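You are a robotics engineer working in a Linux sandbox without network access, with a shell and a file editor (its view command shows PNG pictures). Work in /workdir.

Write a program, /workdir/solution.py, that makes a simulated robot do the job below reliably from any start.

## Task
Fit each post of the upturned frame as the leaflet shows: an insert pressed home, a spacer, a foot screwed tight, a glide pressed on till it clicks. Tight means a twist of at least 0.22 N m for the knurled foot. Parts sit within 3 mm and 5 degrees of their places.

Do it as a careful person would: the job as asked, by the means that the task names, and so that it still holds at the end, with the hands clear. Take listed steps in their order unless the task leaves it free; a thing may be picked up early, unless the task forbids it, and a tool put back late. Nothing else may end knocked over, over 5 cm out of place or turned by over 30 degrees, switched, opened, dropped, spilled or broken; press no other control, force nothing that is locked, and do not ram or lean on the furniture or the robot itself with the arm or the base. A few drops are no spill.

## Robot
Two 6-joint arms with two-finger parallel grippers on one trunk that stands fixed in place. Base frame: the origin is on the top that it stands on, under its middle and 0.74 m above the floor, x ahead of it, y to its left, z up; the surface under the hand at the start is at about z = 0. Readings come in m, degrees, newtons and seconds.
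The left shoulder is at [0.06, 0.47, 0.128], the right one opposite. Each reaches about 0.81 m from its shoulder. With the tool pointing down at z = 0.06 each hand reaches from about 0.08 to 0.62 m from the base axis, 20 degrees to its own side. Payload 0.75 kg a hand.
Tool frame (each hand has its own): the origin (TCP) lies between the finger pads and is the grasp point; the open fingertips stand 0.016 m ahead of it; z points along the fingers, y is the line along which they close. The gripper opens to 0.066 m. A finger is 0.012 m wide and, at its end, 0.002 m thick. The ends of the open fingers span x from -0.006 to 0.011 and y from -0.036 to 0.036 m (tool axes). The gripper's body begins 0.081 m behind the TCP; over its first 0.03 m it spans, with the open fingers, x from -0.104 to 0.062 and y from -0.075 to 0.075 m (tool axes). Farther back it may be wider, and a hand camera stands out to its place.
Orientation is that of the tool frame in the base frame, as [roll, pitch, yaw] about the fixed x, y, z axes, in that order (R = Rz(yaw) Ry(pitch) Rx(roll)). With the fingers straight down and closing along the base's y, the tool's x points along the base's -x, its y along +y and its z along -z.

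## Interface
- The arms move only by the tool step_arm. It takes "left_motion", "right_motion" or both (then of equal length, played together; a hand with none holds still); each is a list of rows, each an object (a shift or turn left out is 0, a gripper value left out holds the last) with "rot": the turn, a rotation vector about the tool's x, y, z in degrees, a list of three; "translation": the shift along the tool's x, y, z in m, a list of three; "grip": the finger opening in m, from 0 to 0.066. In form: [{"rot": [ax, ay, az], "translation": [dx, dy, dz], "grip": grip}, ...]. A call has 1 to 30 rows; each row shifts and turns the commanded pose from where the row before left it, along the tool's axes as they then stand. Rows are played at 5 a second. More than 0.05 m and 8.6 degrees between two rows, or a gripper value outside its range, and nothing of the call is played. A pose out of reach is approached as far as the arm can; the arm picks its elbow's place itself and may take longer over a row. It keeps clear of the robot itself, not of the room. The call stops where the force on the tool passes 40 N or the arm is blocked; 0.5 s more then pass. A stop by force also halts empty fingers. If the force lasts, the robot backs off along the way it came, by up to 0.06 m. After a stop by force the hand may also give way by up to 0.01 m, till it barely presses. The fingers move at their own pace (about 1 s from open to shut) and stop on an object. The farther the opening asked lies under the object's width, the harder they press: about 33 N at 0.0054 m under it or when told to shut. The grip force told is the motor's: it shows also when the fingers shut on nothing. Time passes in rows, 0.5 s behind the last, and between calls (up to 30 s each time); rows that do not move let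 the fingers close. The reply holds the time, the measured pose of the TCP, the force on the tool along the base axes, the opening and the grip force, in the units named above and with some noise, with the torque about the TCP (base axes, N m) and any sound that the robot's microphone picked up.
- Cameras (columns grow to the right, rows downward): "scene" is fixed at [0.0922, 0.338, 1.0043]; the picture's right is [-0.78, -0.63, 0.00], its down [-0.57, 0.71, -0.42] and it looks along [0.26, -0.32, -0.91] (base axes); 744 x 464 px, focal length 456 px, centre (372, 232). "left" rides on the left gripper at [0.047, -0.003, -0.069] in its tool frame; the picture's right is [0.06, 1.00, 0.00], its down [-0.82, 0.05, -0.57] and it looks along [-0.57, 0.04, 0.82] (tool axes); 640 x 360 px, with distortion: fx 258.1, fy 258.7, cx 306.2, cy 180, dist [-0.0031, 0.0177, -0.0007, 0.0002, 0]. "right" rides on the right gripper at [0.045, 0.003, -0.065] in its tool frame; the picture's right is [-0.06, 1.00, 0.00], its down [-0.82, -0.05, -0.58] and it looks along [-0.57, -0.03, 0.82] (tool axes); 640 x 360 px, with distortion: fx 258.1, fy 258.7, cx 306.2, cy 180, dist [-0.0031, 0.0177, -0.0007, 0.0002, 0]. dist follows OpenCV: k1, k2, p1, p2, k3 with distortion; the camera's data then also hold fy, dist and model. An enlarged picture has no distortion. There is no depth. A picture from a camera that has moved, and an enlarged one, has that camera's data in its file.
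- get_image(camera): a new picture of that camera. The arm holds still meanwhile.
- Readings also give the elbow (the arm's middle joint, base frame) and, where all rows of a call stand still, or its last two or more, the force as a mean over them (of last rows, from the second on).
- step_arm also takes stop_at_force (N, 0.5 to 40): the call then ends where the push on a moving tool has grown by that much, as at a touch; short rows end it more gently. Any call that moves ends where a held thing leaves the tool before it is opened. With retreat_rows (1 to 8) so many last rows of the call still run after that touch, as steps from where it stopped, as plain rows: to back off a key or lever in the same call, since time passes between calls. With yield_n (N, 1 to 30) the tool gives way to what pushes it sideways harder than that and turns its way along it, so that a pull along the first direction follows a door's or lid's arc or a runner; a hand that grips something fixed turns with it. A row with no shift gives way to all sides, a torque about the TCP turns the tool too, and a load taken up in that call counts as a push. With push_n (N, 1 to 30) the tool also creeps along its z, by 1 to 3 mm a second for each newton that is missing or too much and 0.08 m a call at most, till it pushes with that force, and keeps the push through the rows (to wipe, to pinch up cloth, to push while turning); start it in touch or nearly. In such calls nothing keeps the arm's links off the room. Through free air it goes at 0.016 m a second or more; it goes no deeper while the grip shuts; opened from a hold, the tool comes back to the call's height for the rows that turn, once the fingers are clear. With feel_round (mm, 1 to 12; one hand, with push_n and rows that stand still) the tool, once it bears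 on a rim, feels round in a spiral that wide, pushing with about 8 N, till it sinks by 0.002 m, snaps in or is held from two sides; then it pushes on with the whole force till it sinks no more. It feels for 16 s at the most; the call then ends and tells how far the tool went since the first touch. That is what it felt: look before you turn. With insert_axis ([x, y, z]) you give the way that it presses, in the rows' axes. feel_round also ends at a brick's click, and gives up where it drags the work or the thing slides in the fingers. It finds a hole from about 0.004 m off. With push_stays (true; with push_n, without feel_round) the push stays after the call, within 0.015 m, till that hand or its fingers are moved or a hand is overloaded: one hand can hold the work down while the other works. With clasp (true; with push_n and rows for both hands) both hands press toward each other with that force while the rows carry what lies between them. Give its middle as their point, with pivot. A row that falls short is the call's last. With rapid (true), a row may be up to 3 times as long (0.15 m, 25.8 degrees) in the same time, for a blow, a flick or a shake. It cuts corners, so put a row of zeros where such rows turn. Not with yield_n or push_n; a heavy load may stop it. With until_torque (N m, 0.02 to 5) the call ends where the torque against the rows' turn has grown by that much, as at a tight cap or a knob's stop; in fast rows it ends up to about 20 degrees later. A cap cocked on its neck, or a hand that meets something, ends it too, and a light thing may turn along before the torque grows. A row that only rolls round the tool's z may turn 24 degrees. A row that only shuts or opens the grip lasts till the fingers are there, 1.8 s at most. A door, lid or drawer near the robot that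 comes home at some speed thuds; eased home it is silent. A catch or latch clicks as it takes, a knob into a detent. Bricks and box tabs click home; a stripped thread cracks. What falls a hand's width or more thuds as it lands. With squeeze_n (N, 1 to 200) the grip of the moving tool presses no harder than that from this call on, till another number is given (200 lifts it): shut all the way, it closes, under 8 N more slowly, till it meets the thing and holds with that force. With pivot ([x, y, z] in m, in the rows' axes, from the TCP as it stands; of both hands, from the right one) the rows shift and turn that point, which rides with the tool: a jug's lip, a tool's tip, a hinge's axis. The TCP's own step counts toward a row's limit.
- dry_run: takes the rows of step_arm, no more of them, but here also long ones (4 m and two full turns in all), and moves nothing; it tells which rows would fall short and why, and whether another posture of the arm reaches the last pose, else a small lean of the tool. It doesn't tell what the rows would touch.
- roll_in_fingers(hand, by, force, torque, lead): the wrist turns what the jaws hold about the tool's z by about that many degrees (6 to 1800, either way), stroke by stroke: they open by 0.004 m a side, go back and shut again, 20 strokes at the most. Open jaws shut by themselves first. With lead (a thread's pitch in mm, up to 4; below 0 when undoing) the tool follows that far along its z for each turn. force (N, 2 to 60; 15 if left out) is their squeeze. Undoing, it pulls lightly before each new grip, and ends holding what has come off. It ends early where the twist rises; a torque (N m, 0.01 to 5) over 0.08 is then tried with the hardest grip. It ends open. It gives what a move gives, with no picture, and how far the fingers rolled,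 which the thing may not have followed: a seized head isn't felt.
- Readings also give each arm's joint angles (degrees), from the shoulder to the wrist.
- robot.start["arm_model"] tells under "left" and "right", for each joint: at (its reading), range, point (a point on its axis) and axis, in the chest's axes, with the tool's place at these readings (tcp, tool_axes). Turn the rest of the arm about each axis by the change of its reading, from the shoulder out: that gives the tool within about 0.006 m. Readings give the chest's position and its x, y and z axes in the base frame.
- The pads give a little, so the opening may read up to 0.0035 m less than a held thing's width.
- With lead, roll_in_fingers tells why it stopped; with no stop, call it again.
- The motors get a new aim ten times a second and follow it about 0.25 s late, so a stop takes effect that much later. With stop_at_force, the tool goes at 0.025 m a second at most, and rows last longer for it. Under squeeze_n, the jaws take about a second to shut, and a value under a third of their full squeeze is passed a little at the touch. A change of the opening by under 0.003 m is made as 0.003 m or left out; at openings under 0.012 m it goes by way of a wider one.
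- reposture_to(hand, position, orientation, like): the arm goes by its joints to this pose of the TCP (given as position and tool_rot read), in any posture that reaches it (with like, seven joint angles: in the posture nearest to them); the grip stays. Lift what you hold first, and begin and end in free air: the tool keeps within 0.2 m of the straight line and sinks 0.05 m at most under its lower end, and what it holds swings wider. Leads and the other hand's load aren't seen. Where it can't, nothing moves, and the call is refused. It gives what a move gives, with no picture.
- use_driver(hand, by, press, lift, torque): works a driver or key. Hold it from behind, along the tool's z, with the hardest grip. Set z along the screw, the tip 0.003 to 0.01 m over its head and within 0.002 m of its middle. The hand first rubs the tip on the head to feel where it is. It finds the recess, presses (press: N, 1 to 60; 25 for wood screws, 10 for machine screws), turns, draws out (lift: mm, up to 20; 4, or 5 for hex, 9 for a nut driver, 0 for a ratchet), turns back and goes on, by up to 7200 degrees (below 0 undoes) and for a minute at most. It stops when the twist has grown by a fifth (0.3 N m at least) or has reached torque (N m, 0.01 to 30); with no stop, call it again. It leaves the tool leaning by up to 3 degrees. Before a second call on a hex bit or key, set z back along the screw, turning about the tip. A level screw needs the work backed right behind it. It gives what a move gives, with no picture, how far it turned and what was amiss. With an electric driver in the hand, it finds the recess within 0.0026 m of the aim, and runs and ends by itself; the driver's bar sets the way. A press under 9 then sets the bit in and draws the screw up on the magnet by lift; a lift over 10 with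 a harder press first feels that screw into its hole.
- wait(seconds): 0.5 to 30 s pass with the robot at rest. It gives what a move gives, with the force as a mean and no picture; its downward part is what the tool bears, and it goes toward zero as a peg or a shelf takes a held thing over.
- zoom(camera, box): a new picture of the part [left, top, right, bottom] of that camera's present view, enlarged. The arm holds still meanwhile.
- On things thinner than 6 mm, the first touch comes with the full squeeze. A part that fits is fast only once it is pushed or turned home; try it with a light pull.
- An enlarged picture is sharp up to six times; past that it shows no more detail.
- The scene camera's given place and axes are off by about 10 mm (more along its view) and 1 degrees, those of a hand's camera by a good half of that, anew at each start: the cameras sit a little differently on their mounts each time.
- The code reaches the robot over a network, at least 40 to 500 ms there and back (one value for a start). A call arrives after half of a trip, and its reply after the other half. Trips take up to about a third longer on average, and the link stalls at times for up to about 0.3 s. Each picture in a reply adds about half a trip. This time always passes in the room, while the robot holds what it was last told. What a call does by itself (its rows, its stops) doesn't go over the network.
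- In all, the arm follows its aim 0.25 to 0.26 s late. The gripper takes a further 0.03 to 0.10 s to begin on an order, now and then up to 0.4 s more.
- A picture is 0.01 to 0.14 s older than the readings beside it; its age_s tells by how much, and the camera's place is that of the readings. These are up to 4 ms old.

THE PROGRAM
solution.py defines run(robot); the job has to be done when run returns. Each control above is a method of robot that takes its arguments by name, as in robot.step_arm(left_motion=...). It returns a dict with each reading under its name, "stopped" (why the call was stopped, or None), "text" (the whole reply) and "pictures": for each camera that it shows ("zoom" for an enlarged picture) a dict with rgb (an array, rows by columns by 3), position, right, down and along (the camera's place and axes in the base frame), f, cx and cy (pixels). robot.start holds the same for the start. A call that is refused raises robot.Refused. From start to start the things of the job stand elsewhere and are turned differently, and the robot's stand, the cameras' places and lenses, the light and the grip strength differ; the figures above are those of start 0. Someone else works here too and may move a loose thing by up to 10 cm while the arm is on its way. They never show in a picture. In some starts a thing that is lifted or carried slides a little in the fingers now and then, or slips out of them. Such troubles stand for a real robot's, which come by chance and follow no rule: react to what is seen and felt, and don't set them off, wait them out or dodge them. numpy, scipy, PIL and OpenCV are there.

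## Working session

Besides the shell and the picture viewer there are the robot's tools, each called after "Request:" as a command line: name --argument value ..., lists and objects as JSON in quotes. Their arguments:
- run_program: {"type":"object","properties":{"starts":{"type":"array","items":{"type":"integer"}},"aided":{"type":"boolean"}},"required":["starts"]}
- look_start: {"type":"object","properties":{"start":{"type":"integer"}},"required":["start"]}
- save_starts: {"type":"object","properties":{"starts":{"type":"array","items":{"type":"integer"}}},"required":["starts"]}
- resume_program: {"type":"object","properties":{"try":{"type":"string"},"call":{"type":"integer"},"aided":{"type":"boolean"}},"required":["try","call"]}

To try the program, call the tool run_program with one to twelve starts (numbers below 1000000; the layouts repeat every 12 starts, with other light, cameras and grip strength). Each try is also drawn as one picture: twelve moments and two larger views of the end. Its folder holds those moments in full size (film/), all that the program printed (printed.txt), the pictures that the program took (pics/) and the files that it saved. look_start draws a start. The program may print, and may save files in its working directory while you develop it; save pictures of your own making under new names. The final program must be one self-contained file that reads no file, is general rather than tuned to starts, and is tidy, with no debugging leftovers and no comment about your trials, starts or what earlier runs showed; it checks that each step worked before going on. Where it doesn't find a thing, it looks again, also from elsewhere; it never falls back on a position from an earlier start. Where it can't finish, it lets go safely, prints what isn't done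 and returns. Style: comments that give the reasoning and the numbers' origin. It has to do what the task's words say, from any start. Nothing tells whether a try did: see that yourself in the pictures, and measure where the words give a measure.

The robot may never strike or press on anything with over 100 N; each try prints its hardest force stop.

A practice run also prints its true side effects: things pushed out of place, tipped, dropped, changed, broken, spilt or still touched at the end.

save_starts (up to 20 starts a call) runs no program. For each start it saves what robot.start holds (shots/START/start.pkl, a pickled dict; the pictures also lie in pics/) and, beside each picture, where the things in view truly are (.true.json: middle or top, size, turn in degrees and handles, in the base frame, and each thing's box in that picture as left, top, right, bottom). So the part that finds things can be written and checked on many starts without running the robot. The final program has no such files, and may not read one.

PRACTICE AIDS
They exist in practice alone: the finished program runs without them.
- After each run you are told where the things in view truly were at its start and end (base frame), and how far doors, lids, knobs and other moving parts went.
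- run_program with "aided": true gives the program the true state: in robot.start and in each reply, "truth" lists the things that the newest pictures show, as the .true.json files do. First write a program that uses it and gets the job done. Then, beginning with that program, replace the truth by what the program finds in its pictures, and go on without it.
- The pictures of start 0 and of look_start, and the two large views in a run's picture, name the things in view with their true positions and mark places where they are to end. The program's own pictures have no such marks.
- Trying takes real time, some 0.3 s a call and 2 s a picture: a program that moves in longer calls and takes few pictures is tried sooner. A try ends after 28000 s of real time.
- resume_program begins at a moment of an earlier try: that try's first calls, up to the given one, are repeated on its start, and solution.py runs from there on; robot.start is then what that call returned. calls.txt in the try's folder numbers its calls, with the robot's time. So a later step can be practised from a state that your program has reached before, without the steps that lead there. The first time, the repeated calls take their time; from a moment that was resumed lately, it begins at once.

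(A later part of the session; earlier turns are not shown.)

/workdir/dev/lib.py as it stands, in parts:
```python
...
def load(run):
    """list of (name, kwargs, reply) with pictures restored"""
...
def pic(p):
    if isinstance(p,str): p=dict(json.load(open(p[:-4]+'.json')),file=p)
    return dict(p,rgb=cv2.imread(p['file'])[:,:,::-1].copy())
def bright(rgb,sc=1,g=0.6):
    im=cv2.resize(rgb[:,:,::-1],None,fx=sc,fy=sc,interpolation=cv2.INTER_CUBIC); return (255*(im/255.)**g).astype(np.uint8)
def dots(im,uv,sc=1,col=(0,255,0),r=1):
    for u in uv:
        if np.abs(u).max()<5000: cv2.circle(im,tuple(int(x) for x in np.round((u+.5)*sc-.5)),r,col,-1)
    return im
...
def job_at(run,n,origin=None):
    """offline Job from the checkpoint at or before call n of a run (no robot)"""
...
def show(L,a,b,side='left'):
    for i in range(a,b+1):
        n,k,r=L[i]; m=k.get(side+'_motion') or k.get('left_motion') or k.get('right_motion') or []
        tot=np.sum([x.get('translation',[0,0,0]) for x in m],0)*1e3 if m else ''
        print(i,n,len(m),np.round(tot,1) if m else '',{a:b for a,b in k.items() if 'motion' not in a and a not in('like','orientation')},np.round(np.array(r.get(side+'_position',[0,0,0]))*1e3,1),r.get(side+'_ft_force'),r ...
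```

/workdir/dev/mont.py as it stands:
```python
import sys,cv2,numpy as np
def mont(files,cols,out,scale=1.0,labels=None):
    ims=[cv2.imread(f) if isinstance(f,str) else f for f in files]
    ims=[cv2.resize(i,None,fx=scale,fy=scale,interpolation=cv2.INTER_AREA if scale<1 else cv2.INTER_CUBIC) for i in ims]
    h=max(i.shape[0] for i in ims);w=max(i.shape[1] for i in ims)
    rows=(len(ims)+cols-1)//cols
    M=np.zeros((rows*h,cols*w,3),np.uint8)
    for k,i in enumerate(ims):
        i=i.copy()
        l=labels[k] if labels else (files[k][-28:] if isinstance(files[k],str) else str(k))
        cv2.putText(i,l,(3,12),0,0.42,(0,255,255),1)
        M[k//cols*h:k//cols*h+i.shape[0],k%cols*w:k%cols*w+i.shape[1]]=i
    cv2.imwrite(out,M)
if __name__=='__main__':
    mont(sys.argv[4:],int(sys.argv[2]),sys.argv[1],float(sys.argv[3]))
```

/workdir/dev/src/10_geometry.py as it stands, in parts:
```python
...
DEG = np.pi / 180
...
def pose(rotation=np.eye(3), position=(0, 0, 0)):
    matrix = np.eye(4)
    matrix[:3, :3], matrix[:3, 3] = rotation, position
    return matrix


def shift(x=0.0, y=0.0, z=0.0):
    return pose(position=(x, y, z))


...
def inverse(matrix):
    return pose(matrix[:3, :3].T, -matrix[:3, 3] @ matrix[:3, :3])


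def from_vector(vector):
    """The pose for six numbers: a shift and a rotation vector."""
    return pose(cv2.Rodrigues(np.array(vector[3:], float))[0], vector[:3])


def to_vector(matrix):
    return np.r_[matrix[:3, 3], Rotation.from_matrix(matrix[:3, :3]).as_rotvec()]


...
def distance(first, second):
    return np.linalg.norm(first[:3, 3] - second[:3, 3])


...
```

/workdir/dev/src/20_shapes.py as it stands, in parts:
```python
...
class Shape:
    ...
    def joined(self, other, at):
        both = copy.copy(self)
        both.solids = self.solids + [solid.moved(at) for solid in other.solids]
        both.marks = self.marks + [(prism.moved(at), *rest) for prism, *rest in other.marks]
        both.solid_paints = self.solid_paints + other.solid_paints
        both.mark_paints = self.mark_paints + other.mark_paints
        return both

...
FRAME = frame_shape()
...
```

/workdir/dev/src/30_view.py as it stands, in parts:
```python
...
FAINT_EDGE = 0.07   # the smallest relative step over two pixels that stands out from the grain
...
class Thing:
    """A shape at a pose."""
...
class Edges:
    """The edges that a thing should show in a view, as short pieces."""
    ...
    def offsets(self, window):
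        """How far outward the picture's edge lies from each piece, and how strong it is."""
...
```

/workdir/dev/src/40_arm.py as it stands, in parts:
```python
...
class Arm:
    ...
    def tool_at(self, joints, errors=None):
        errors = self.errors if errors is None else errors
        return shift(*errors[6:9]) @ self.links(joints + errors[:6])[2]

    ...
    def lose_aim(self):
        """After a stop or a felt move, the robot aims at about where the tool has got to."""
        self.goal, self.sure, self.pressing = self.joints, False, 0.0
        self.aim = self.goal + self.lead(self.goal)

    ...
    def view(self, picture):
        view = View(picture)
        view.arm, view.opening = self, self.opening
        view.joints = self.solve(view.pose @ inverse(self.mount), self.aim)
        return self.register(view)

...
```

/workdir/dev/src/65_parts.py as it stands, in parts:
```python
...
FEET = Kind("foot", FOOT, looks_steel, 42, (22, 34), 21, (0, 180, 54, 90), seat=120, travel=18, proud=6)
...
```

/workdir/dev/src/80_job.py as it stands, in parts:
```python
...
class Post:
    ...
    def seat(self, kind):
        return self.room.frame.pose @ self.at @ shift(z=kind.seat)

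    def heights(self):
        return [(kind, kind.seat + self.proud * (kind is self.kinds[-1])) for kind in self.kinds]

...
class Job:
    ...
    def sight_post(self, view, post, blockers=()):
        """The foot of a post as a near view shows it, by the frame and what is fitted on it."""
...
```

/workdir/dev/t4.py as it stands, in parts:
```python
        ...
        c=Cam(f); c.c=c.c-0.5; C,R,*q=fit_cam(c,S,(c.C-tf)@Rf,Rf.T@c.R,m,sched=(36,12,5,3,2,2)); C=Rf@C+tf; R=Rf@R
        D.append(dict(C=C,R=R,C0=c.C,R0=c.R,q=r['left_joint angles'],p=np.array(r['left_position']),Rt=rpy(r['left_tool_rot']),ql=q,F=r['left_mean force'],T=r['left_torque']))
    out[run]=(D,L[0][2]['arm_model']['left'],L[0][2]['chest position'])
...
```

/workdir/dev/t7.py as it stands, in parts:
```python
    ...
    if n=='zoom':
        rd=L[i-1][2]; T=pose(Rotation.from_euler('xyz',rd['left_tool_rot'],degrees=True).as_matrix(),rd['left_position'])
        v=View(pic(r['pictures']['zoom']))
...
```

```bash
cd /workdir; for s in 0 1 2 4 6; do echo == $s; grep -E "TROUBLE|  top.*spacer', \[[^]]*\], [1-9]" runs/016_start$s/out.txt | cut -c1-230 | head -12; done; grep -n -B12 -A8 -m1 "TROUBLE.*make out" runs/016_start2/out.txt | cut -c1-220
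```

```text
== 0
TROUBLE 190 the insert does not snap in
TROUBLE 242 the spacer has slipped out of the fingers
  top 0.73 True [-0.3  0.1 -0.1  0.1  0.5  0. ] [('frame', [0.344, 0.13, 0.06], 0, -89.0), ('spacer', [0.417, 0.256, 0.134], 7, 132.0), ('insert', [0.417, 0.256, 0.115], 0, 1.0)]
  top 0.7 True [ 1.3  0.6  1.6  2.2 -4.3 -0. ] [('frame', [0.344, 0.13, 0.06], 0, -89.0), ('spacer', [0.271, 0.005, 0.134], 9, 105.0), ('insert', [0.271, 0.004, 0.115], 0, 91.0)]
TROUBLE 821 the glide is not on its post
== 1
TROUBLE 157 the left arm was stopped on its way: stopped in row 8 (left hand): the held thing left the tool; the commanded pose is now the measured one
TROUBLE 248 the spacer is not on its post
  top 0.76 True [-2.  -0.1 -3.1 -2.9  0.1  0. ] [('frame', [0.23, 0.17, 0.06], 0, 52.0), ('spacer', [0.093, 0.117, 0.134], 7, -127.0), ('insert', [0.094, 0.116, 0.115], 0, 53.0)]
  top 0.74 True [-0.9  1.  -0.2  1.6 -2.  -0. ] [('frame', [0.23, 0.17, 0.06], 0, 52.0), ('spacer', [0.211, 0.026, 0.134], 7, 169.0), ('insert', [0.213, 0.025, 0.115], 0, 142.0)]
  top 0.75 True [ 0.1 -1.7 -2.  -4.3 -1.6 -0. ] [('frame', [0.23, 0.17, 0.06], 0, 52.0), ('spacer', [0.246, 0.314, 0.134], 7, 44.0), ('insert', [0.247, 0.315, 0.115], 0, -128.0)]
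  top 0.85 True [-0.8  0.6 -0.5 -0.3 -0.2  0. ] [('frame', [0.23, 0.17, 0.06], 0, 52.0), ('spacer', [0.365, 0.223, 0.132], 180, -53.0), ('insert', [0.366, 0.223, 0.115], 0, 53.0)]
  top 0.92 True [-0.1 -0.2  0.1 -0.2  0.  -0. ] [('frame', [0.229, 0.17, 0.06], 0, 53.0), ('spacer', [0.364, 0.225, 0.132], 180, -52.0), ('foot', [0.365, 0.224, 0.146], 0, -135.0), ('insert', [0.365, 0.224, 0.115], 0, 53.0)]
  top 0.82 True [-0.2  0.2  0.3 -0.   0.2  0. ] [('frame', [0.229, 0.171, 0.06], 0, 53.0), ('spacer', [0.364, 0.226, 0.132], 180, -55.0), ('foot', [0.364, 0.226, 0.14], 0, -138.0), ('insert', [0.364, 0.226, 0.115], 0, 53.0)]
  top 0.88 True [ 0.  -0.   0.2 -0.  -0.2 -0. ] [('frame', [0.228, 0.171, 0.06], 0, 53.0), ('spacer', [0.212, 0.026, 0.134], 7, 170.0), ('foot', [0.213, 0.026, 0.146], 0, -90.0), ('insert', [0.213, 0.026, 0.115], 0, 143.0)]
  top 0.97 True [-0.   0.4  0.9  0.1  0.  -0. ] [('frame', [0.227, 0.172, 0.06], 0, 53.0), ('spacer', [0.361, 0.227, 0.132], 180, -55.0), ('glide', [0.361, 0.227, 0.161], 0, -155.0), ('foot', [0.362, 0.227, 0.14], 0, -137.0), ('in
  top 0.98 True [-0.   0.2  0.9  0.   0.   0. ] [('frame', [0.227, 0.172, 0.06], 0, 53.0), ('spacer', [0.361, 0.227, 0.132], 180, -55.0), ('glide', [0.362, 0.227, 0.16], 0, -155.0), ('foot', [0.362, 0.227, 0.14], 0, -137.0), ('ins
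== 2
TROUBLE 57 the right arm was stopped on its way: stopped in row 17 (right hand): the held thing left the tool; the commanded pose is now the measured one
  top 0.81 True [-1.7  2.4  0.2  5.1 -0.3 -0. ] [('frame', [0.411, 0.098, 0.06], 0, 87.0), ('spacer', [0.327, -0.024, 0.134], 7, 134.0), ('insert', [0.33, -0.023, 0.115], 0, 177.0)]
  top 0.79 True [-0.7 -1.6 -1.9 -5.   1.6 -0. ] [('frame', [0.411, 0.098, 0.06], 0, 87.0), ('spacer', [0.342, 0.226, 0.134], 7, 18.0), ('insert', [0.342, 0.227, 0.115], 0, 177.0)]
  top 0.9 True [ 0.4 -1.  -1.9 -3.7 -1.1 -0. ] [('frame', [0.411, 0.098, 0.06], 0, 87.0), ('spacer', [0.491, 0.219, 0.134], 7, -20.0), ('insert', [0.492, 0.219, 0.115], 0, -93.0)]
TROUBLE 482 the foot is no longer where it was
TROUBLE 490 the left hand met something 12 mm too early
TROUBLE 497 the left hand met something 13 mm too early
TROUBLE 614 the right arm was stopped on its way: stopped in row 12 (right hand): the held thing left the tool; the commanded pose is now the measured one
TROUBLE 638 the right camera does not make out the foot in the other hand
TROUBLE 645 the right camera does not make out the foot in the other hand
TROUBLE 652 the right camera does not make out the foot in the other hand
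TROUBLE 659 the right camera does not make out the foot in the other hand
== 4
  top 0.74 True [-0.4 -1.1  0.3 -3.8  1.   0. ] [('frame', [0.312, 0.229, 0.06], 0, -89.0), ('spacer', [0.39, 0.106, 0.134], 7, 177.0), ('insert', [0.39, 0.106, 0.115], 0, 1.0)]
  top 0.79 True [-0.  -1.  -1.  -5.5 -0.7 -0. ] [('frame', [0.312, 0.229, 0.06], 0, -89.0), ('spacer', [0.383, 0.356, 0.134], 7, 108.0), ('insert', [0.384, 0.356, 0.115], 0, 91.0)]
== 6
  top 0.79 True [-0.4  0.6  0.4  5.  -1.1  0. ] [('frame', [0.323, 0.223, 0.06], 0, -90.0), ('spacer', [0.397, 0.098, 0.134], 7, 1.0), ('insert', [0.398, 0.098, 0.115], 0, -90.0)]
  top 1.0 True [ 1.   1.2 -2.4  0.8 -1.5  0. ] [('frame', [0.323, 0.223, 0.06], 0, -90.0), ('spacer', [0.247, 0.348, 0.134], 9, 62.0), ('insert', [0.248, 0.348, 0.115], 0, 0.0)]
  top 0.86 True [ 1.2 -0.  -2.2 -2.3 -3.6  0. ] [('frame', [0.323, 0.223, 0.06], 0, -90.0), ('spacer', [0.248, 0.098, 0.134], 9, -87.0), ('insert', [0.248, 0.098, 0.115], 0, -180.0)]
  top 0.84 True [ 0.2 -1.  -0.2 -2.3 -3.4  0. ] [('frame', [0.323, 0.223, 0.06], 0, -90.0), ('spacer', [0.398, 0.348, 0.134], 7, -114.0), ('insert', [0.398, 0.348, 0.115], 0, 90.0)]
TROUBLE 365 the foot has slipped out of the fingers
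346- choose [[50]] [0]
347- take 607 foot right [ 124. -218.   11.] 180 0 1.96 [ 0.7 -1.9  0.4] 179.0
348-   cdt 2 [-1.1 -0.8  0.1]
349-  gripped 0.0402 32.8
350-    ! 614 thud stopped in row 12 (right hand): the held thing left the tool; the commanded pose is now the measured one
351-TROUBLE 614 the right arm was stopped on its way: stopped in row 12 (right hand): the held thing left the tool; the commanded pose is now the measured one
352- choose [[50]] [0]
353- take 626 foot left [146. -60.  11.] 180 0 1.98 [-0.7  0.3  0.1] 176.7
354-   cdt 2 [ 0.5 -0.2  0.4]
355-  gripped 0.0403 32.9
356-  load 637 0.62 177 True [ 0.2  0.3 -1.4 -0.1  0.6 -0. ]
357-  meet 638 6 0.71 False [ 0.9  2.7  0.8  0.2 -0.8 -0. ] [ -41.   20.   85. -103.   50.  -83.] [33. 18. 90. 98. 59. -2.]
358:TROUBLE 638 the right camera does not make out the foot in the other hand
359-  load 644 0.66 177 True [ 0.1  0.  -0.2 -0.4  0.5 -0. ]
360-  meet 645 6 0.89 False [-0.6  4.6 -1.3  3.   1.3 -0. ] [ -41.   20.   85. -101.   50.  -84.] [33. 18. 89. 98. 59. -2.]
361-TROUBLE 645 the right camera does not make out the foot in the other hand
362-  load 651 0.64 177 True [-0.1  0.   0.1  0.2 -0.4 -0.1]
363-  meet 652 6 0.87 False [-1.4  3.4 -2.7  1.2  2.2 -0. ] [ -41.   20.   85. -100.   49.  -85.] [33. 18. 89. 98. 59. -2.]
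364-TROUBLE 652 the right camera does not make out the foot in the other hand
365-  load 658 0.67 175 True [-0.1  0.   0.1  1.1  0.5 -0.1]
366-  meet 659 6 0.79 False [ 0.2  3.4 -0.8  1.1 -0.5 -0.1] [ -41.   20.   85. -101.   49.  -84.] [33. 18. 89. 98. 59. -2.]
```

```bash
cd /workdir/dev; cat > t27.py <<'EOF'
exec(open('lib.py').read())
import re, collections
C=collections.OrderedDict()
for s in (0,1,2,3,4,6):
    L=load(f'016_start{s}')
    for i,(n,k,r) in enumerate(L):
        for line in r.get('text',r.get('refused','')).split('\n'):
            if re.match(r'(time|left_|right_|chest|heard)',line) or 'truth' in line[:30]: continue
            key=re.sub(r'-?\d+\.?\d*','#',line)[:170]
            C.setdefault(key,[]).append((s,i))
for k,v in C.items(): print(len(v),v[:6],k)
L=load('016_start3'); print([k for k in L[217][2]]); 
for i in (215,217,218,220): print(i,L[i][2].get('left_joint angles'),L[i][2].get('left_tool_rot'))
EOF
python t27.py | cut -c1-330 | head -60
```

```text
744 [(0, 2), (0, 25), (0, 27), (0, 29), (0, 31), (0, 33)] right joints allow a turn about the tool's z of: [#, #]
3325 [(0, 4), (0, 6), (0, 8), (0, 10), (0, 12), (0, 14)] left joints allow a turn about the tool's z of: [#, #]
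629 [(0, 5), (0, 7), (0, 9), (0, 11), (0, 13), (0, 15)] taken
1389 [(0, 70), (0, 71), (0, 72), (0, 73), (0, 74), (0, 75)] stops so far: #, the hardest at # N
3 [(0, 70), (0, 165), (3, 440)] stopped in row # (left hand): the force on the tool passed its limit at # N (the readings are from after the stop); the commanded pose is now the measured one
4 [(0, 159), (1, 94), (1, 242), (3, 297)] the left tool went since the first touch: [#, #, #]
2 [(0, 159), (1, 94)] stopped in row # (left hand): it sank and bears again, or is held from two sides; the commanded pose is now the measured one
3 [(0, 240), (1, 157), (6, 363)] stopped in row # (left hand): the held thing left the tool; the commanded pose is now the measured one
34 [(0, 417), (0, 422), (0, 511), (0, 516), (0, 625), (0, 630)] stopped in row # (left hand): the torque grew by the amount asked; the commanded pose is now the measured one
1 [(0, 542)] the right tool went since the first touch: [#, #, #]
1 [(0, 542)] stopped in row # (right hand): it sank and bears again, or is held from two sides; the commanded pose is now the measured one
2 [(2, 57), (2, 614)] stopped in row # (right hand): the held thing left the tool; the commanded pose is now the measured one
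1 [(2, 163)] stopped in row # (right hand): the force on the tool passed its limit at # N (the readings are from after the stop); the commanded pose is now the measured one
4 [(2, 375), (2, 380), (2, 468), (2, 473)] stopped in row # (right hand): the torque grew by the amount asked; the commanded pose is now the measured one
3 [(3, 220), (3, 359), (3, 476)] left hand out of reach, approached as far as the arm can: row # (row #: the arm would meet the robot's body; short by # m and # degrees)
25 [(3, 248), (3, 249), (3, 252), (3, 254), (3, 409), (3, 425)] left hand out of reach, approached as far as the arm can: row # (row #: the arm is stretched; short by # m and # degrees)
1 [(3, 258)] stopped in row # (left hand): the force on the tool changed by as much as was asked; the commanded pose now lies on the row's line, as far along as the tool got
30 [(3, 367), (3, 369), (3, 371), (3, 374), (3, 376), (3, 381)] left hand out of reach, approached as far as the arm can: row # (row #: joint # at its end (# is at the shoulder); short by # m and # degrees)
['stopped', 'text', 'time', 'left_position', 'left_tool_rot', 'left_ft_force', 'left_torque', 'left_grip_width', 'left_finger_force', 'left_joint angles', 'left_elbow', 'right_position', 'right_tool_rot', 'right_ft_force', 'right_torque', 'right_grip_width', 'right_finger_force', 'right_joint angles', 'right_elbow', "left joints
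215 None None
217 [27.4, -4.9, 0.0, 135.8, 16.1, 84.1, -153.8] [-175.1, 37.6, 7.3]
218 [26.7, -5.6, 0.0, 137.9, 16.9, 84.1, -160.2] [-179.9, 39.5, 0.5]
220 [27.8, -4.8, 0.0, 140.2, 17.3, 81.0, -160.2] [-179.6, 39.3, 0.6]
```

```bash
cd /workdir/dev
cat > t27.py <<'EOF'
exec(open('lib.py').read())
L=load('016_start0'); show(L,66,73); print(); show(L,155,168); print(); show(L,234,243); print(); show(L,812,822); print()
L=load('016_start1'); show(L,152,158); print(); show(L,236,248); print()
L=load('016_start2'); show(L,50,58,'right'); print(); show(L,486,491); print()
L=load('016_start6'); show(L,357,365)
EOF
python t27.py | cut -c1-220; cd ..; grep -B14 "TROUBLE 821" runs/016_start0/out.txt | cut -c1-300;  grep -B12 "TROUBLE 248" runs/016_start1/out.txt | cut -c1-300; grep -B3 -A8 "TROUBLE 482" runs/016_start2/out.txt | cut -c1-200
```

```text
66 step_arm 6 [-2.5 -1.   5.7] {'stop_at_force': 25} [421.6   8.6 136.8] [2.6, -4.2, 1.4] 0.0371   
67 step_arm 8 [17.9 -0.9 19.9] {} [421.3   8.4 136.6] [3.8, -7.1, 11.2] 0.0371   
68 step_arm 6 [12.5 -0.9 14.6] {} [420.8   8.  136.9] [8.1, -14.2, 19.8] 0.0371   
69 step_arm 6 [ 9.8 -0.9 12. ] {} [420.6   7.9 137.1] [5.9, -13.6, 24.4] 0.0371   
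70 step_arm 6 [11.3 -1.2 14.3] {} [420.3   9.1 137.5] [-0.3, 1.2, -0.4] 0.0374  stopped in row 4 (left hand): the force on the tool passed its limit a 
71 step_arm 8 [14.7 -4.  20.1] {} [420.1   9.1 137.6] [7.1, -8.7, 11.4] 0.0374   
72 step_arm 8 [-14.5   3.9 -20.3] {} [420.2   9.1 137.7] [3.7, -2.2, 0.4] 0.0374   
73 step_arm 4 [0. 0. 0.] {} [420.2   9.1 137.7] [2.0, -1.7, 1.6] 0.0374   

155 step_arm 15 [-2.7  0.4  0.3] {'stop_at_force': 25} [271.7   4.  162.1] [-0.4, 1.4, 0.0] 0.0371   
156 step_arm 15 [-0.6  0.5  1. ] {'stop_at_force': 25} [272.3   2.1 160.6] [0.1, -0.6, 0.9] 0.0371   
157 step_arm 3 [-0.1 -0.3  8.5] {'stop_at_force': 25} [272.1   2.4 158.2] [1.1, -1.3, 13.5] 0.0371   
158 step_arm 5 [ 0.5 -1.7  7. ] {} [272.2   2.4 158.1] [1.4, -1.8, 13.8] 0.0371   
159 step_arm 5 [0. 0. 0.] {'push_n': 8, 'feel_round': 4, 'insert_axis': [0.025009048496827238, 0.0016068370039186218, 0.9996859334651707]} [274.8   0.9 138.4] [-0.8, 1.2, 3.8] 0.0371  stopped in row 5 (left hand): it san
160 step_arm 1 [-0.  -0.   1.7] {'stop_at_force': 25} [274.8   0.9 138.5] [-0.8, 2.6, 0.7] 0.0371   
161 step_arm 8 [ 1.9 -3.6 16.8] {} [274.6   1.2 138.2] [0.6, 1.6, 13.1] 0.0371   
162 step_arm 6 [ 1.1 -2.   9.6] {} [274.5   1.2 138. ] [2.5, -0.5, 18.7] 0.0371   
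163 step_arm 6 [ 1.4 -2.3 11.5] {} [274.3   1.2 137.5] [0.4, 0.9, 26.9] 0.0371   
164 step_arm 6 [ 1.  -1.6  8.4] {} [274.3   1.1 137.6] [-1.2, 4.6, 28.0] 0.0371   
165 step_arm 6 [ 1.3 -2.1 11. ] {} [274.6   1.2 137.5] [-0.1, -0.2, 2.8] 0.0371  stopped in row 4 (left hand): the force on the tool passed its limit a 
166 step_arm 4 [0. 0. 0.] {} [274.5   1.2 137.6] [0.9, -0.2, -0.6] 0.0371   
167 step_arm 4 [0. 0. 0.] {} [274.5   1.2 137.6] [0.6, 0.3, 0.3] 0.0371   
168 step_arm 1 [0. 0. 0.] {} [274.5   1.2 137.6] [-0.3, 0.2, -0.5] 0.0563 snap  

234 get_image 0  {'camera': 'left'} [0. 0. 0.] None None   
235 step_arm 4 [20.  -4.9 43.5] {} [314.6 388.2  35.4] [1.5, 0.7, 2.0] 0.0444   
236 step_arm 14 [ 1.3 -0.7 15. ] {'stop_at_force': 25} [314.6 387.4  19.6] [0.2, 0.9, 0.7] 0.0444   
237 step_arm 15 [-1.1 -0.7 -0.6] {'stop_at_force': 25} [317.7 387.1  19.7] [0.6, 0.3, 1.7] 0.0444   
238 step_arm 1 [0. 0. 0.] {'squeeze_n': 200} [316.5 387.3  19. ] [0.8, 0.9, 1.7] 0.0244   
239 step_arm 2 [ -4.4  -4.7 -21.7] {} [316.5 387.5  33.4] [-1.2, -0.1, -2.3] 0.0255   
240 step_arm 3 [-20.1   5.2 -44. ] {} [317.6 387.1  37.5] [-0.8, -0.7, -2.1] 0.0  stopped in row 1 (left hand): the held thing left the tool; the comman 
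241 reposture_to 0  {'hand': 'left', 'position': [0.32095875761063525, 0.38595698815447615, 0.041458216587144936]} [317.6 387.2  37.7] [0.4, -0.3, -0.2] 0.0   
242 step_arm 19 [  13.4 -150.4 -171.5] {} [284.5 245.3 205. ] [0.0, 1.5, -0.3] 0.0   
243 step_arm 1 [0. 0. 0.] {} [284.7 245.2 204.7] [-1.1, 0.1, 0.3] 0.0299   

812 step_arm 4 [13.7 -1.2 47.2] {} [262.  258.8 193.4] [-0.3, -0.6, 1.6] 0.0371   
813 step_arm 14 [-3.5  0.   9.4] {'stop_at_force': 25} [262.5 260.6 184.8] [1.4, -0.1, 0.6] 0.0383   
814 step_arm 15 [-2.   0.9  1. ] {'stop_at_force': 25} [261.2 257.8 183.9] [0.2, 0.5, 2.0] 0.0383   
815 step_arm 3 [-0.6  0.   8.5] {'stop_at_force': 25} [260.8 257.  177.3] [0.3, 0.9, 6.2] 0.0386   
816 step_arm 1 [-0.1  0.   1. ] {'stop_at_force': 25} [260.8 256.9 177.2] [-1.0, 0.4, 6.4] 0.0386   
817 step_arm 4 [0. 0. 0.] {} [260.9 256.8 177.1] [0.2, 0.6, 5.4] 0.0386   
818 step_arm 1 [0. 0. 0.] {} [261.1 256.8 175. ] [-0.3, 0.3, 0.0] 0.0565 thud  
819 step_arm 2 [  1.8   2.1 -27.9] {} [261.  256.8 193.8] [0.3, 0.2, -1.4] 0.0565   
820 step_arm 3 [-14.3   2.2 -42.5] {} [250.9 245.5 235.8] [0.8, 0.0, -1.0] 0.0565   
821 get_image 0  {'camera': 'left'} [0. 0. 0.] None None   
822 step_arm 1 [0. 0. 0.] {} [249.6 244.6 238. ] [0.9, 0.7, -1.2] 0.0647   

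152 step_arm 16 [-10.6   0.3  32.9] {'stop_at_force': 25} [248.3 428.5  37.1] [0.0, 0.6, 0.4] 0.0563   
153 step_arm 14 [ 0.3 -1.8 -0.4] {'stop_at_force': 25} [249.  427.   37.6] [0.0, 0.1, 1.2] 0.0563   
154 step_arm 1 [0. 0. 0.] {'squeeze_n': 200} [249.3 427.1  36.6] [0.3, 1.2, 3.3] 0.0372   
155 step_arm 4 [  6.6  -0.8 -37.1] {} [249.3 427.1  68.6] [0.0, -0.1, -2.1] 0.0372   
156 step_arm 3 [-25.7   3.  -41.5] {} [287.  429.9 101.3] [-2.0, -0.4, -0.6] 0.0372   
157 step_arm 14 [-139.7 -208.2 -158.1] {} [392.2 318.9 167.3] [0.6, 0.3, 0.5] 0.0 thud stopped in row 8 (left hand): the held thing left the tool; the comman 
158 step_arm 1 [0. 0. 0.] {} [392.1 318.9 167.3] [-0.1, -1.1, -0.6] 0.03   

236 get_image 0  {'camera': 'left'} [0. 0. 0.] None None   
237 step_arm 4 [17.3  0.3 49.8] {} [363.5 218.1 160.3] [0.5, -1.2, 1.6] 0.0243   
238 step_arm 14 [-2.8 -0.2  9.6] {'stop_at_force': 25} [364.9 218.8 151.1] [1.0, -0.2, -0.4] 0.0243   
239 step_arm 15 [-0.6 -1.   1.3] {'stop_at_force': 25} [363.2 218.5 149. ] [0.9, -0.4, 0.9] 0.0243   
240 step_arm 3 [ 0.3 -0.1  8.5] {'stop_at_force': 25} [362.9 218.7 146. ] [-1.0, 1.3, 13.8] 0.0243   
241 step_arm 5 [ 0.4 -1.7  4.8] {} [362.9 218.6 145.9] [-0.9, 1.6, 15.6] 0.0243   
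242 step_arm 5 [0. 0. 0.] {'push_n': 8, 'feel_round': 4, 'insert_axis': [0.051305915665849446, -0.0005076301804687527, 0.9986828552294702]} [361.6 217.3 145. ] [7.2, 3.6, 6.5] 0.0243   
243 step_arm 2 [ 0.  -0.1  3. ] {'stop_at_force': 25} [361.6 217.4 145. ] [7.4, 4.3, 11.1] 0.0243   
244 step_arm 4 [0. 0. 0.] {} [361.6 217.4 145. ] [8.0, 3.2, 11.7] 0.0243   
245 step_arm 1 [0. 0. 0.] {} [352.2 208.9 139.8] [3.6, -0.9, 3.2] 0.0449   
246 step_arm 2 [ -0.3   3.3 -29.1] {} [348.7 207.  154.3] [0.3, 0.8, -2.4] 0.0442 thud  
247 step_arm 3 [-12.1   1.6 -41.7] {} [343.  196.7 195.9] [0.5, 0.3, -1.4] 0.0442   
248 get_image 0  {'camera': 'left'} [0. 0. 0.] None None   

50 step_arm 4 [ 1.  -4.8 48.6] {} [239.8 182.3  72.2] [-1.4, -7.4, -0.3] 0.056   
51 step_arm 16 [20.6  0.5 31.2] {'stop_at_force': 25} [238.1 181.1  34.5] [-1.0, -6.2, 0.6] 0.056   
52 step_arm 15 [-1.2 -0.6 -1.1] {'stop_at_force': 25} [238.6 183.9  36.8] [0.5, 2.1, 0.8] 0.056   
53 step_arm 15 [ 1.1 -0.8 -0.4] {'stop_at_force': 25} [237.6 181.8  35.7] [-1.8, -3.4, 0.5] 0.056   
54 step_arm 1 [0. 0. 0.] {'squeeze_n': 200} [238.6 181.9  35.7] [0.1, -1.2, 2.3] 0.0371   
55 step_arm 4 [-25.7  -0.5 -38.2] {} [239.4 181.   58. ] [-0.2, 0.1, -2.3] 0.0371   
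56 step_arm 3 [  4.7   4.3 -45. ] {} [229.1 161.6 103.1] [1.3, 7.5, 0.4] 0.0368   
57 step_arm 17 [  58.9 -302.7 -136. ] {} [482.9 -53.3 202.2] [-1.5, 0.0, -1.5] 0.0  stopped in row 17 (right hand): the held thing left the tool; the comm 
58 step_arm 1 [0. 0. 0.] {} [483.6 -52.8 202.4] [2.5, 1.4, 1.9] 0.0301   

486 step_arm 21 [  42.5 -500.1 -161.5] {} [332.  529.4 303.7] [0.5, 0.9, 0.2] 0.0603   
487 step_arm 30 [-191.8 -632.1  213.3] {} [172.6 -23.3 124.9] [-1.4, 4.0, -0.6] 0.0603   
488 get_image 0  {'camera': 'left'} [0. 0. 0.] None None   
489 step_arm 4 [19.7 -1.5 42.4] {} [166.3  -8.5  75.4] [1.0, -4.8, -0.6] 0.0603   
490 step_arm 16 [ 1.8  0.2 36.1] {'stop_at_force': 25} [168.6  -8.2  52.6] [0.4, 0.0, 1.1] 0.0603   
491 step_arm 1 [0. 0. 0.] {} [168.3  -8.4  52.3] [0.0, -1.0, 1.9] 0.0659   

357 step_arm 20 [  34.6 -441.7  131.8] {} [148.5   2.  112.1] [-0.2, 3.2, -0.7] 0.0605   
358 get_image 0  {'camera': 'left'} [0. 0. 0.] None None   
359 step_arm 4 [19.   5.2 40.7] {} [138.1  17.   65.3] [0.8, -4.6, -1.0] 0.0605   
360 step_arm 16 [ 0.7  2.2 35.8] {'stop_at_force': 25} [139.8  14.6  40.7] [0.5, 0.0, 1.4] 0.0605   
361 step_arm 1 [0. 0. 0.] {'squeeze_n': 200} [139.7  15.6  39.5] [-0.2, 1.0, 3.9] 0.0403   
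362 step_arm 4 [ -4.   -4.8 -39.7] {} [139.   16.4  62.9] [0.2, 0.0, -3.1] 0.0403   
363 step_arm 3 [-17.9   0.2 -36.6] {} [148.8  -0.  112.3] [0.0, 0.6, 0.1] 0.0  stopped in row 3 (left hand): the held thing left the tool; the comman 
364 reposture_to 0  {'hand': 'left', 'position': [0.14922710423206098, -0.002429682674311606, 0.12276114530663385]} [148.8  -0.  112.3] [0.5, -0.1, -0.9] 0.0   
365 step_arm 9 [   3.2  127.  -131.3] {} [251.2  80.9 234.9] [-0.1, -2.1, -0.8] 0.0   
CK 798
 choose [[51, 10, 4], [3, 3, 2], [51, 8, 2]] [3, 1, 1]
 take 803 glide left [160.  70.   6.] 0 1 1.95 [-0.2  1.   0.9] 0.1
   cdt 2 [-0.3  0.6  1.2]
  gripped 0.0368 4.9
  load 811 0.99 122 True [-1.1  1.5 -0.4 -0.1 -0.5  0. ]
  post 811 0.54 229 [ 0.5 -0.9  0.8 -0.3 -0.1 -0.2]
   cdt 2 [-0.5 -0.3  0.6]
  over 814 [-0.5 -0.3  9.1]
  in [-0.9 -1.   2.5] [0.3, 0.9, 6.2]
  down [-0.9 -1.1  2.4] [-1.0, 0.4, 6.4]
    ! 818 thud None
  post 821 0.53 234 [-0.2  0.   1.3 -0.5 -0.1 -0. ]
  top 0.96 False [ 2.2 -6.1 -3.3 -0.9  3.1 -0.1] [('frame', [0.341, 0.133, 0.06], 0, -89.0), ('spacer', [0.264, 0.256, 0.132], 0, -27.0), ('insert', [0.263, 0.257, 0.115], 0, 91.0), ('foot', [0.263, 0.257, 0.14], 0, 48.0)]
TROUBLE 821 the glide is not on its post
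  gripped 0.0244 33.1
  load 236 0.89 74 True [ 0.8  0.5 -2.2 -0.2  3.   0. ]
  post 236 0.83 349 [ 0.2 -0.   0.5  0.1 -0.2 -0. ]
   cdt 2 [-0.4 -0.4 -0.4]
  over 239 [-0.4 -0.4  5.1]
  in [-0.7 -0.2  2.1] [-1.0, 1.3, 13.8]
  in5 [-0.7 -0.4  2. ] [-0.9, 1.6, 15.6]
  felt [-1.8 -1.3  1.1] [7.2, 3.6, 6.5]
  down [-1.8 -1.2  1.1] [7.4, 4.3, 11.1]
    ! 246 thud None
  post 248 0.78 412 [ 0.5  1.8  0.5  0.1 -0.3  0.2]
  top 0.7 False [ 1.3  0.   1.1 -0.1  0.2  0. ] [('frame', [0.23, 0.17, 0.06], 0, 52.0), ('insert', [0.366, 0.223, 0.115], 0, 53.0)]
TROUBLE 248 the spacer is not on its post
  height 0.0 0.93
CK 479
 choose [[0, 50], [0, 50]] [0, 0]
TROUBLE 482 the foot is no longer where it was
 choose [[0], [0]] [0, 0]
 take 488 foot left [167.   0.  29.] 0 0 1.87 [-0.5 -0.2 -1.7] 0.7
TROUBLE 490 the left hand met something 12 mm too early
 choose [[3], [3]] [0, 0]
 take 495 foot left [167.   0.  28.] 0 2 1.94 [ 0.1 -0.1  0.4] 1.1
TROUBLE 497 the left hand met something 13 mm too early
 choose [[41], [41]] [0, 0]
 take 502 foot left [167.   0.  28.] 0 41 1.97 [-0.   0.2 -0.4] 1.0
```

```bash
cd /workdir/dev; cat >> lib.py <<'EOF'
def view_at(job,L,n):
    for i in range(n,-1,-1):
        if 'left_position' in L[i][2]: job.link.readings=L[i][2]; break
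    k=L[n][1]; a=job.arms[k['camera']=='right']; a.aim=np.zeros(6); v=a.view(pic(L[n][2]['pictures'][k['camera']])); v.n=n; v.truth=L[n][2].get('truth'); return v
def fitted_shape(job):
    shape=FRAME
    for each in job.posts:
        for kind,h in each.heights(): shape=shape.joined(kind.shape,each.at@shift(z=h))
    return shape
def overlay2(v,t,blockers=(),sc=2):
    im=bright(v.rgb,sc,0.6); e=Edges(v,t,blockers); o,s=e.offsets(1.5); ok=(s>FAINT_EDGE)&(abs(o)<1)
    dots(im,e.pixels[ok],sc); dots(im,e.pixels[~ok],sc,(0,0,255)); return im
EOF
cat > t28.py <<'EOF'
exec(open('lib.py').read())
ims=[]
for s,ns in ((0,[811,821]),(3,[109,323])):
    L=load(f'016_start{s}')
    for n in ns:
        job=job_at(f'016_start{s}',n); v=view_at(job,L,n); post=min(job.posts,key=lambda p:distance(p.seat(FEET),v.arm.tool_at(v.joints)))
        job.sight_post(v,post); ims.append(overlay2(v,Thing(fitted_shape(job),job.room.frame.pose),sc=1)); ims[-1]=overlay2(v,Thing(fitted_shape(job),job.room.frame.pose),sc=2)[:,160:1120]
cv2.imwrite('a.png',np.vstack([np.hstack(ims[:2]),np.hstack(ims[2:])]))
L=load('016_start2'); print([(i,L[i][2]['left_position'],L[i][2]['left_tool_rot']) for i in (370,374,375,377,380,382,467,468,470,473,475) if 'left_position' in L[i][2]])
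EOF
python t28.py
```

```text
  post 811 0.54 229 [ 0.5 -0.9  0.8 -0.3 -0.1 -0.2]
  post 821 0.53 219 [ 0.3 -0.9  1.2 -0.4 -0.  -0.2]
  post 109 0.57 174 [ 0.   0.1 -0.5 -0.  -0.1  0.1]
  post 323 0.55 129 [-0.7  0.  -1.5  0.3  0.3  0.9]
[(370, [0.3319, 0.5293, 0.3039], [179.6, 15.2, -169.8]), (374, [0.3319, 0.5292, 0.3039], [179.6, 15.2, -169.8]), (375, [0.3319, 0.5293, 0.3039], [179.6, 15.2, -169.8]), (377, [0.3319, 0.5292, 0.3039], [179.6, 15.2, -169.8]), (380, [0.3319, 0.5293, 0.3039], [179.6, 15.2, -169.8]), (382, [0.3319, 0.5292, 0.3039], [179.6, 15.2, -169.8]), (467, [0.3319, 0.5293, 0.3039], [179.6, 15.2, -169.8]), (468, [0.3319, 0.5292, 0.3039], [179.6, 15.2, -169.8]), (470, [0.3319, 0.5292, 0.3039], [179.6, 15.2, -169.8]), (473, [0.3319, 0.5292, 0.3039], [179.6, 15.2, -169.8]), (475, [0.3319, 0.5292, 0.3039], [179.6, 15.2, -169.8])]
```

View /workdir/dev/a.png

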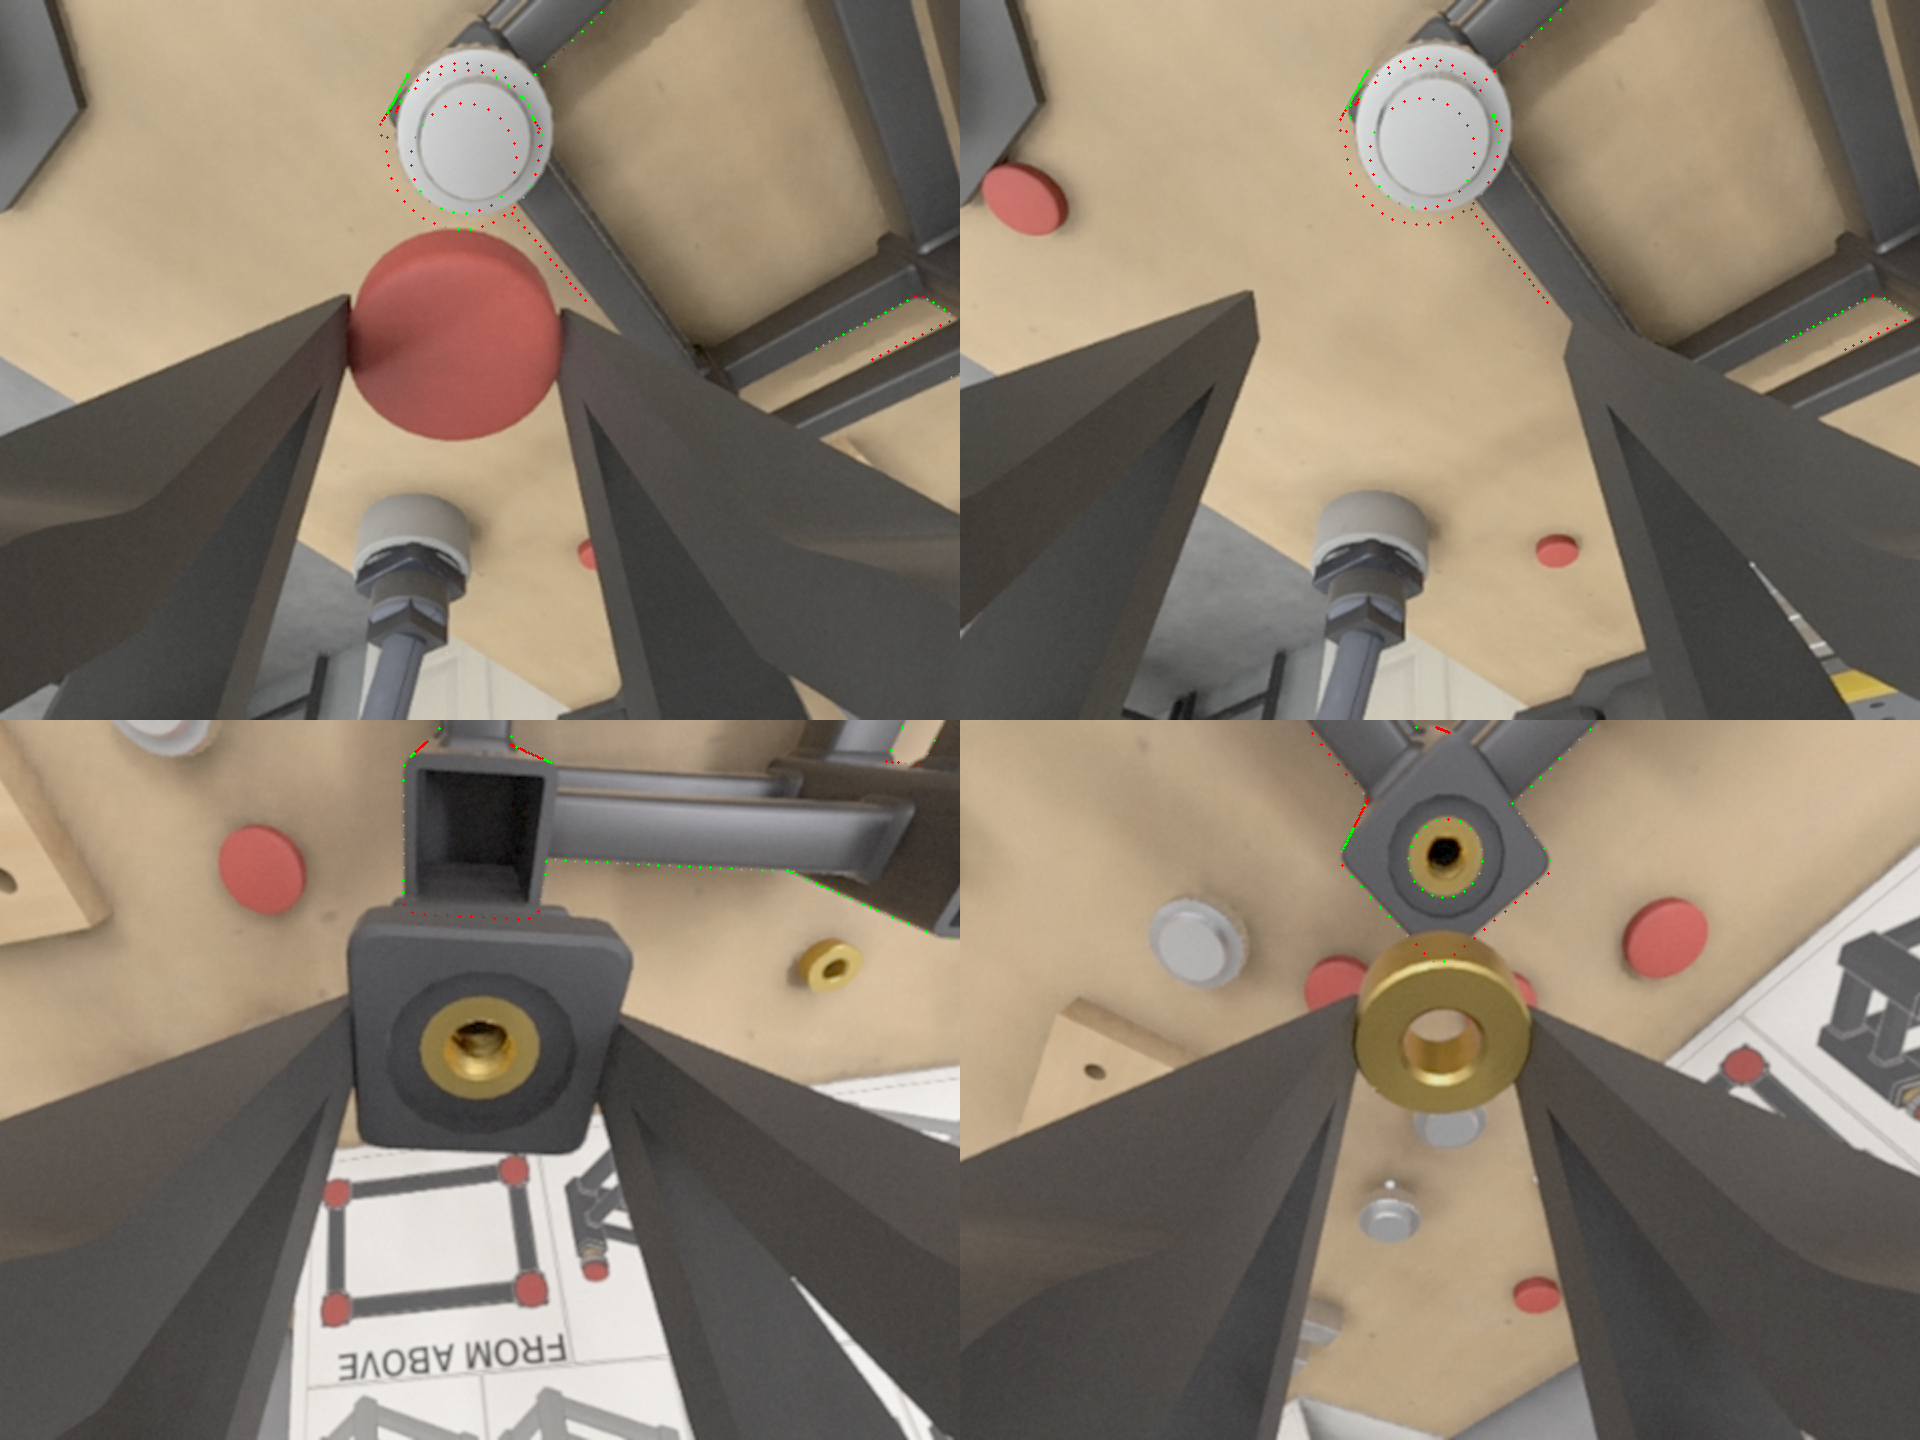

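```bash
cd /workdir/dev; cat >> lib.py <<'EOF'
def rp(r,side): return pose(Rotation.from_euler('xyz',r[side+'_tool_rot'],degrees=True).as_matrix(),r[side+'_position'])
def commands(L,side):
    """integrated commanded pose per call"""
    C=None; out={}
    for i,(n,k,r) in enumerate(L):
        if n=='reposture_to' and k['hand']==side and 'refused' not in r: C=pose(Rotation.from_euler('xyz',k['orientation'],degrees=True).as_matrix(),k['position'])
        if side+'_motion' in k and C is not None and 'refused' not in r:
            for x in k[side+'_motion']: C=C@from_vector(np.r_[x.get('translation',[0,0,0]),np.array(x.get('rot',[0,0,0]))*DEG])
            if r['stopped']: C=rp(r,side)
        if C is not None and (side+'_motion' in k or k.get('hand')==side) and 'refused' not in r: out[i]=C
    return out
EOF
cat > t27.py <<'EOF'
exec(open('lib.py').read())
L=load('016_start2'); C=commands(L,'left')
for i in C:
    if 255<i<505 and (len(L[i][1].get('left_motion',[]))>10 or L[i][0]!='step_arm' or L[i][2]['stopped']): print(i,L[i][0][:6],((C[i][:3,3]-rp(L[i][2],'left')[:3,3])*1e3).round(1),(to_vector(inverse(rp(L[i][2],'left'))@C[i])[3:]/DEG).round(1),np.round(L[i][2]['left_position'],3),(L[i][2]['stopped'] or '')[:60])
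job=job_at('016_start2',638); ims=[bright(view_at(job,L,n).rgb,1,.8) for n in (637,638,645,728)if L[n][0]=='get_image']
while len(ims)<4: ims.append(ims[-1]*0)
cv2.imwrite('a.png',np.vstack([np.hstack(ims[:2]),np.hstack(ims[2:])]))
EOF
python t27.py | tail -42
```

```text
257 step_a [ 3.4  0.6 -4.7] [-0.4 -0.8 -0. ] [0.305 0.436 0.024] 
258 step_a [ 3.5 -0.5 -4.7] [-0.3 -0.6 -0.1] [0.308 0.438 0.02 ] 
262 step_a [ 0.8 -0.9  5.1] [ 0.3 -1.9  0.1] [0.508 0.217 0.212] 
265 step_a [ 0.3 -2.3  4. ] [ 0.1 -1.5  0.3] [0.491 0.218 0.156] 
266 step_a [ 0.3 -1.4  2.5] [-0.2 -1.4  0.2] [0.492 0.217 0.156] 
267 step_a [-0.2 -1.9  3. ] [-0.2 -1.3  0.2] [0.492 0.218 0.154] 
275 step_a [-1.6  0.2  1.3] [-0.3 -1.9  0.2] [0.334 0.529 0.304] 
487 step_a [ 0.  -0.9  0.2] [-0.6 -1.2  0.2] [ 0.173 -0.023  0.125] 
490 step_a [-1.4  1.5 -6.8] [-0.8 -0.2  0.5] [ 0.169 -0.008  0.053] 
494 step_a [ 2.3 -0.9 10.2] [ 2.4 -1.2 -0.4] [0.188 0.003 0.118] 
497 step_a [-1.8  0.8 -7.6] [ 0.1 -0.7  0.5] [ 0.172 -0.003  0.054] 
501 step_a [-1.7 -2.4 -1.1] [-1.  -1.2  1.2] [ 0.172 -0.021  0.125] 
504 step_a [-0.7  0.  -6.5] [-0.5 -0.4  0.4] [ 0.168 -0.006  0.052] 
```

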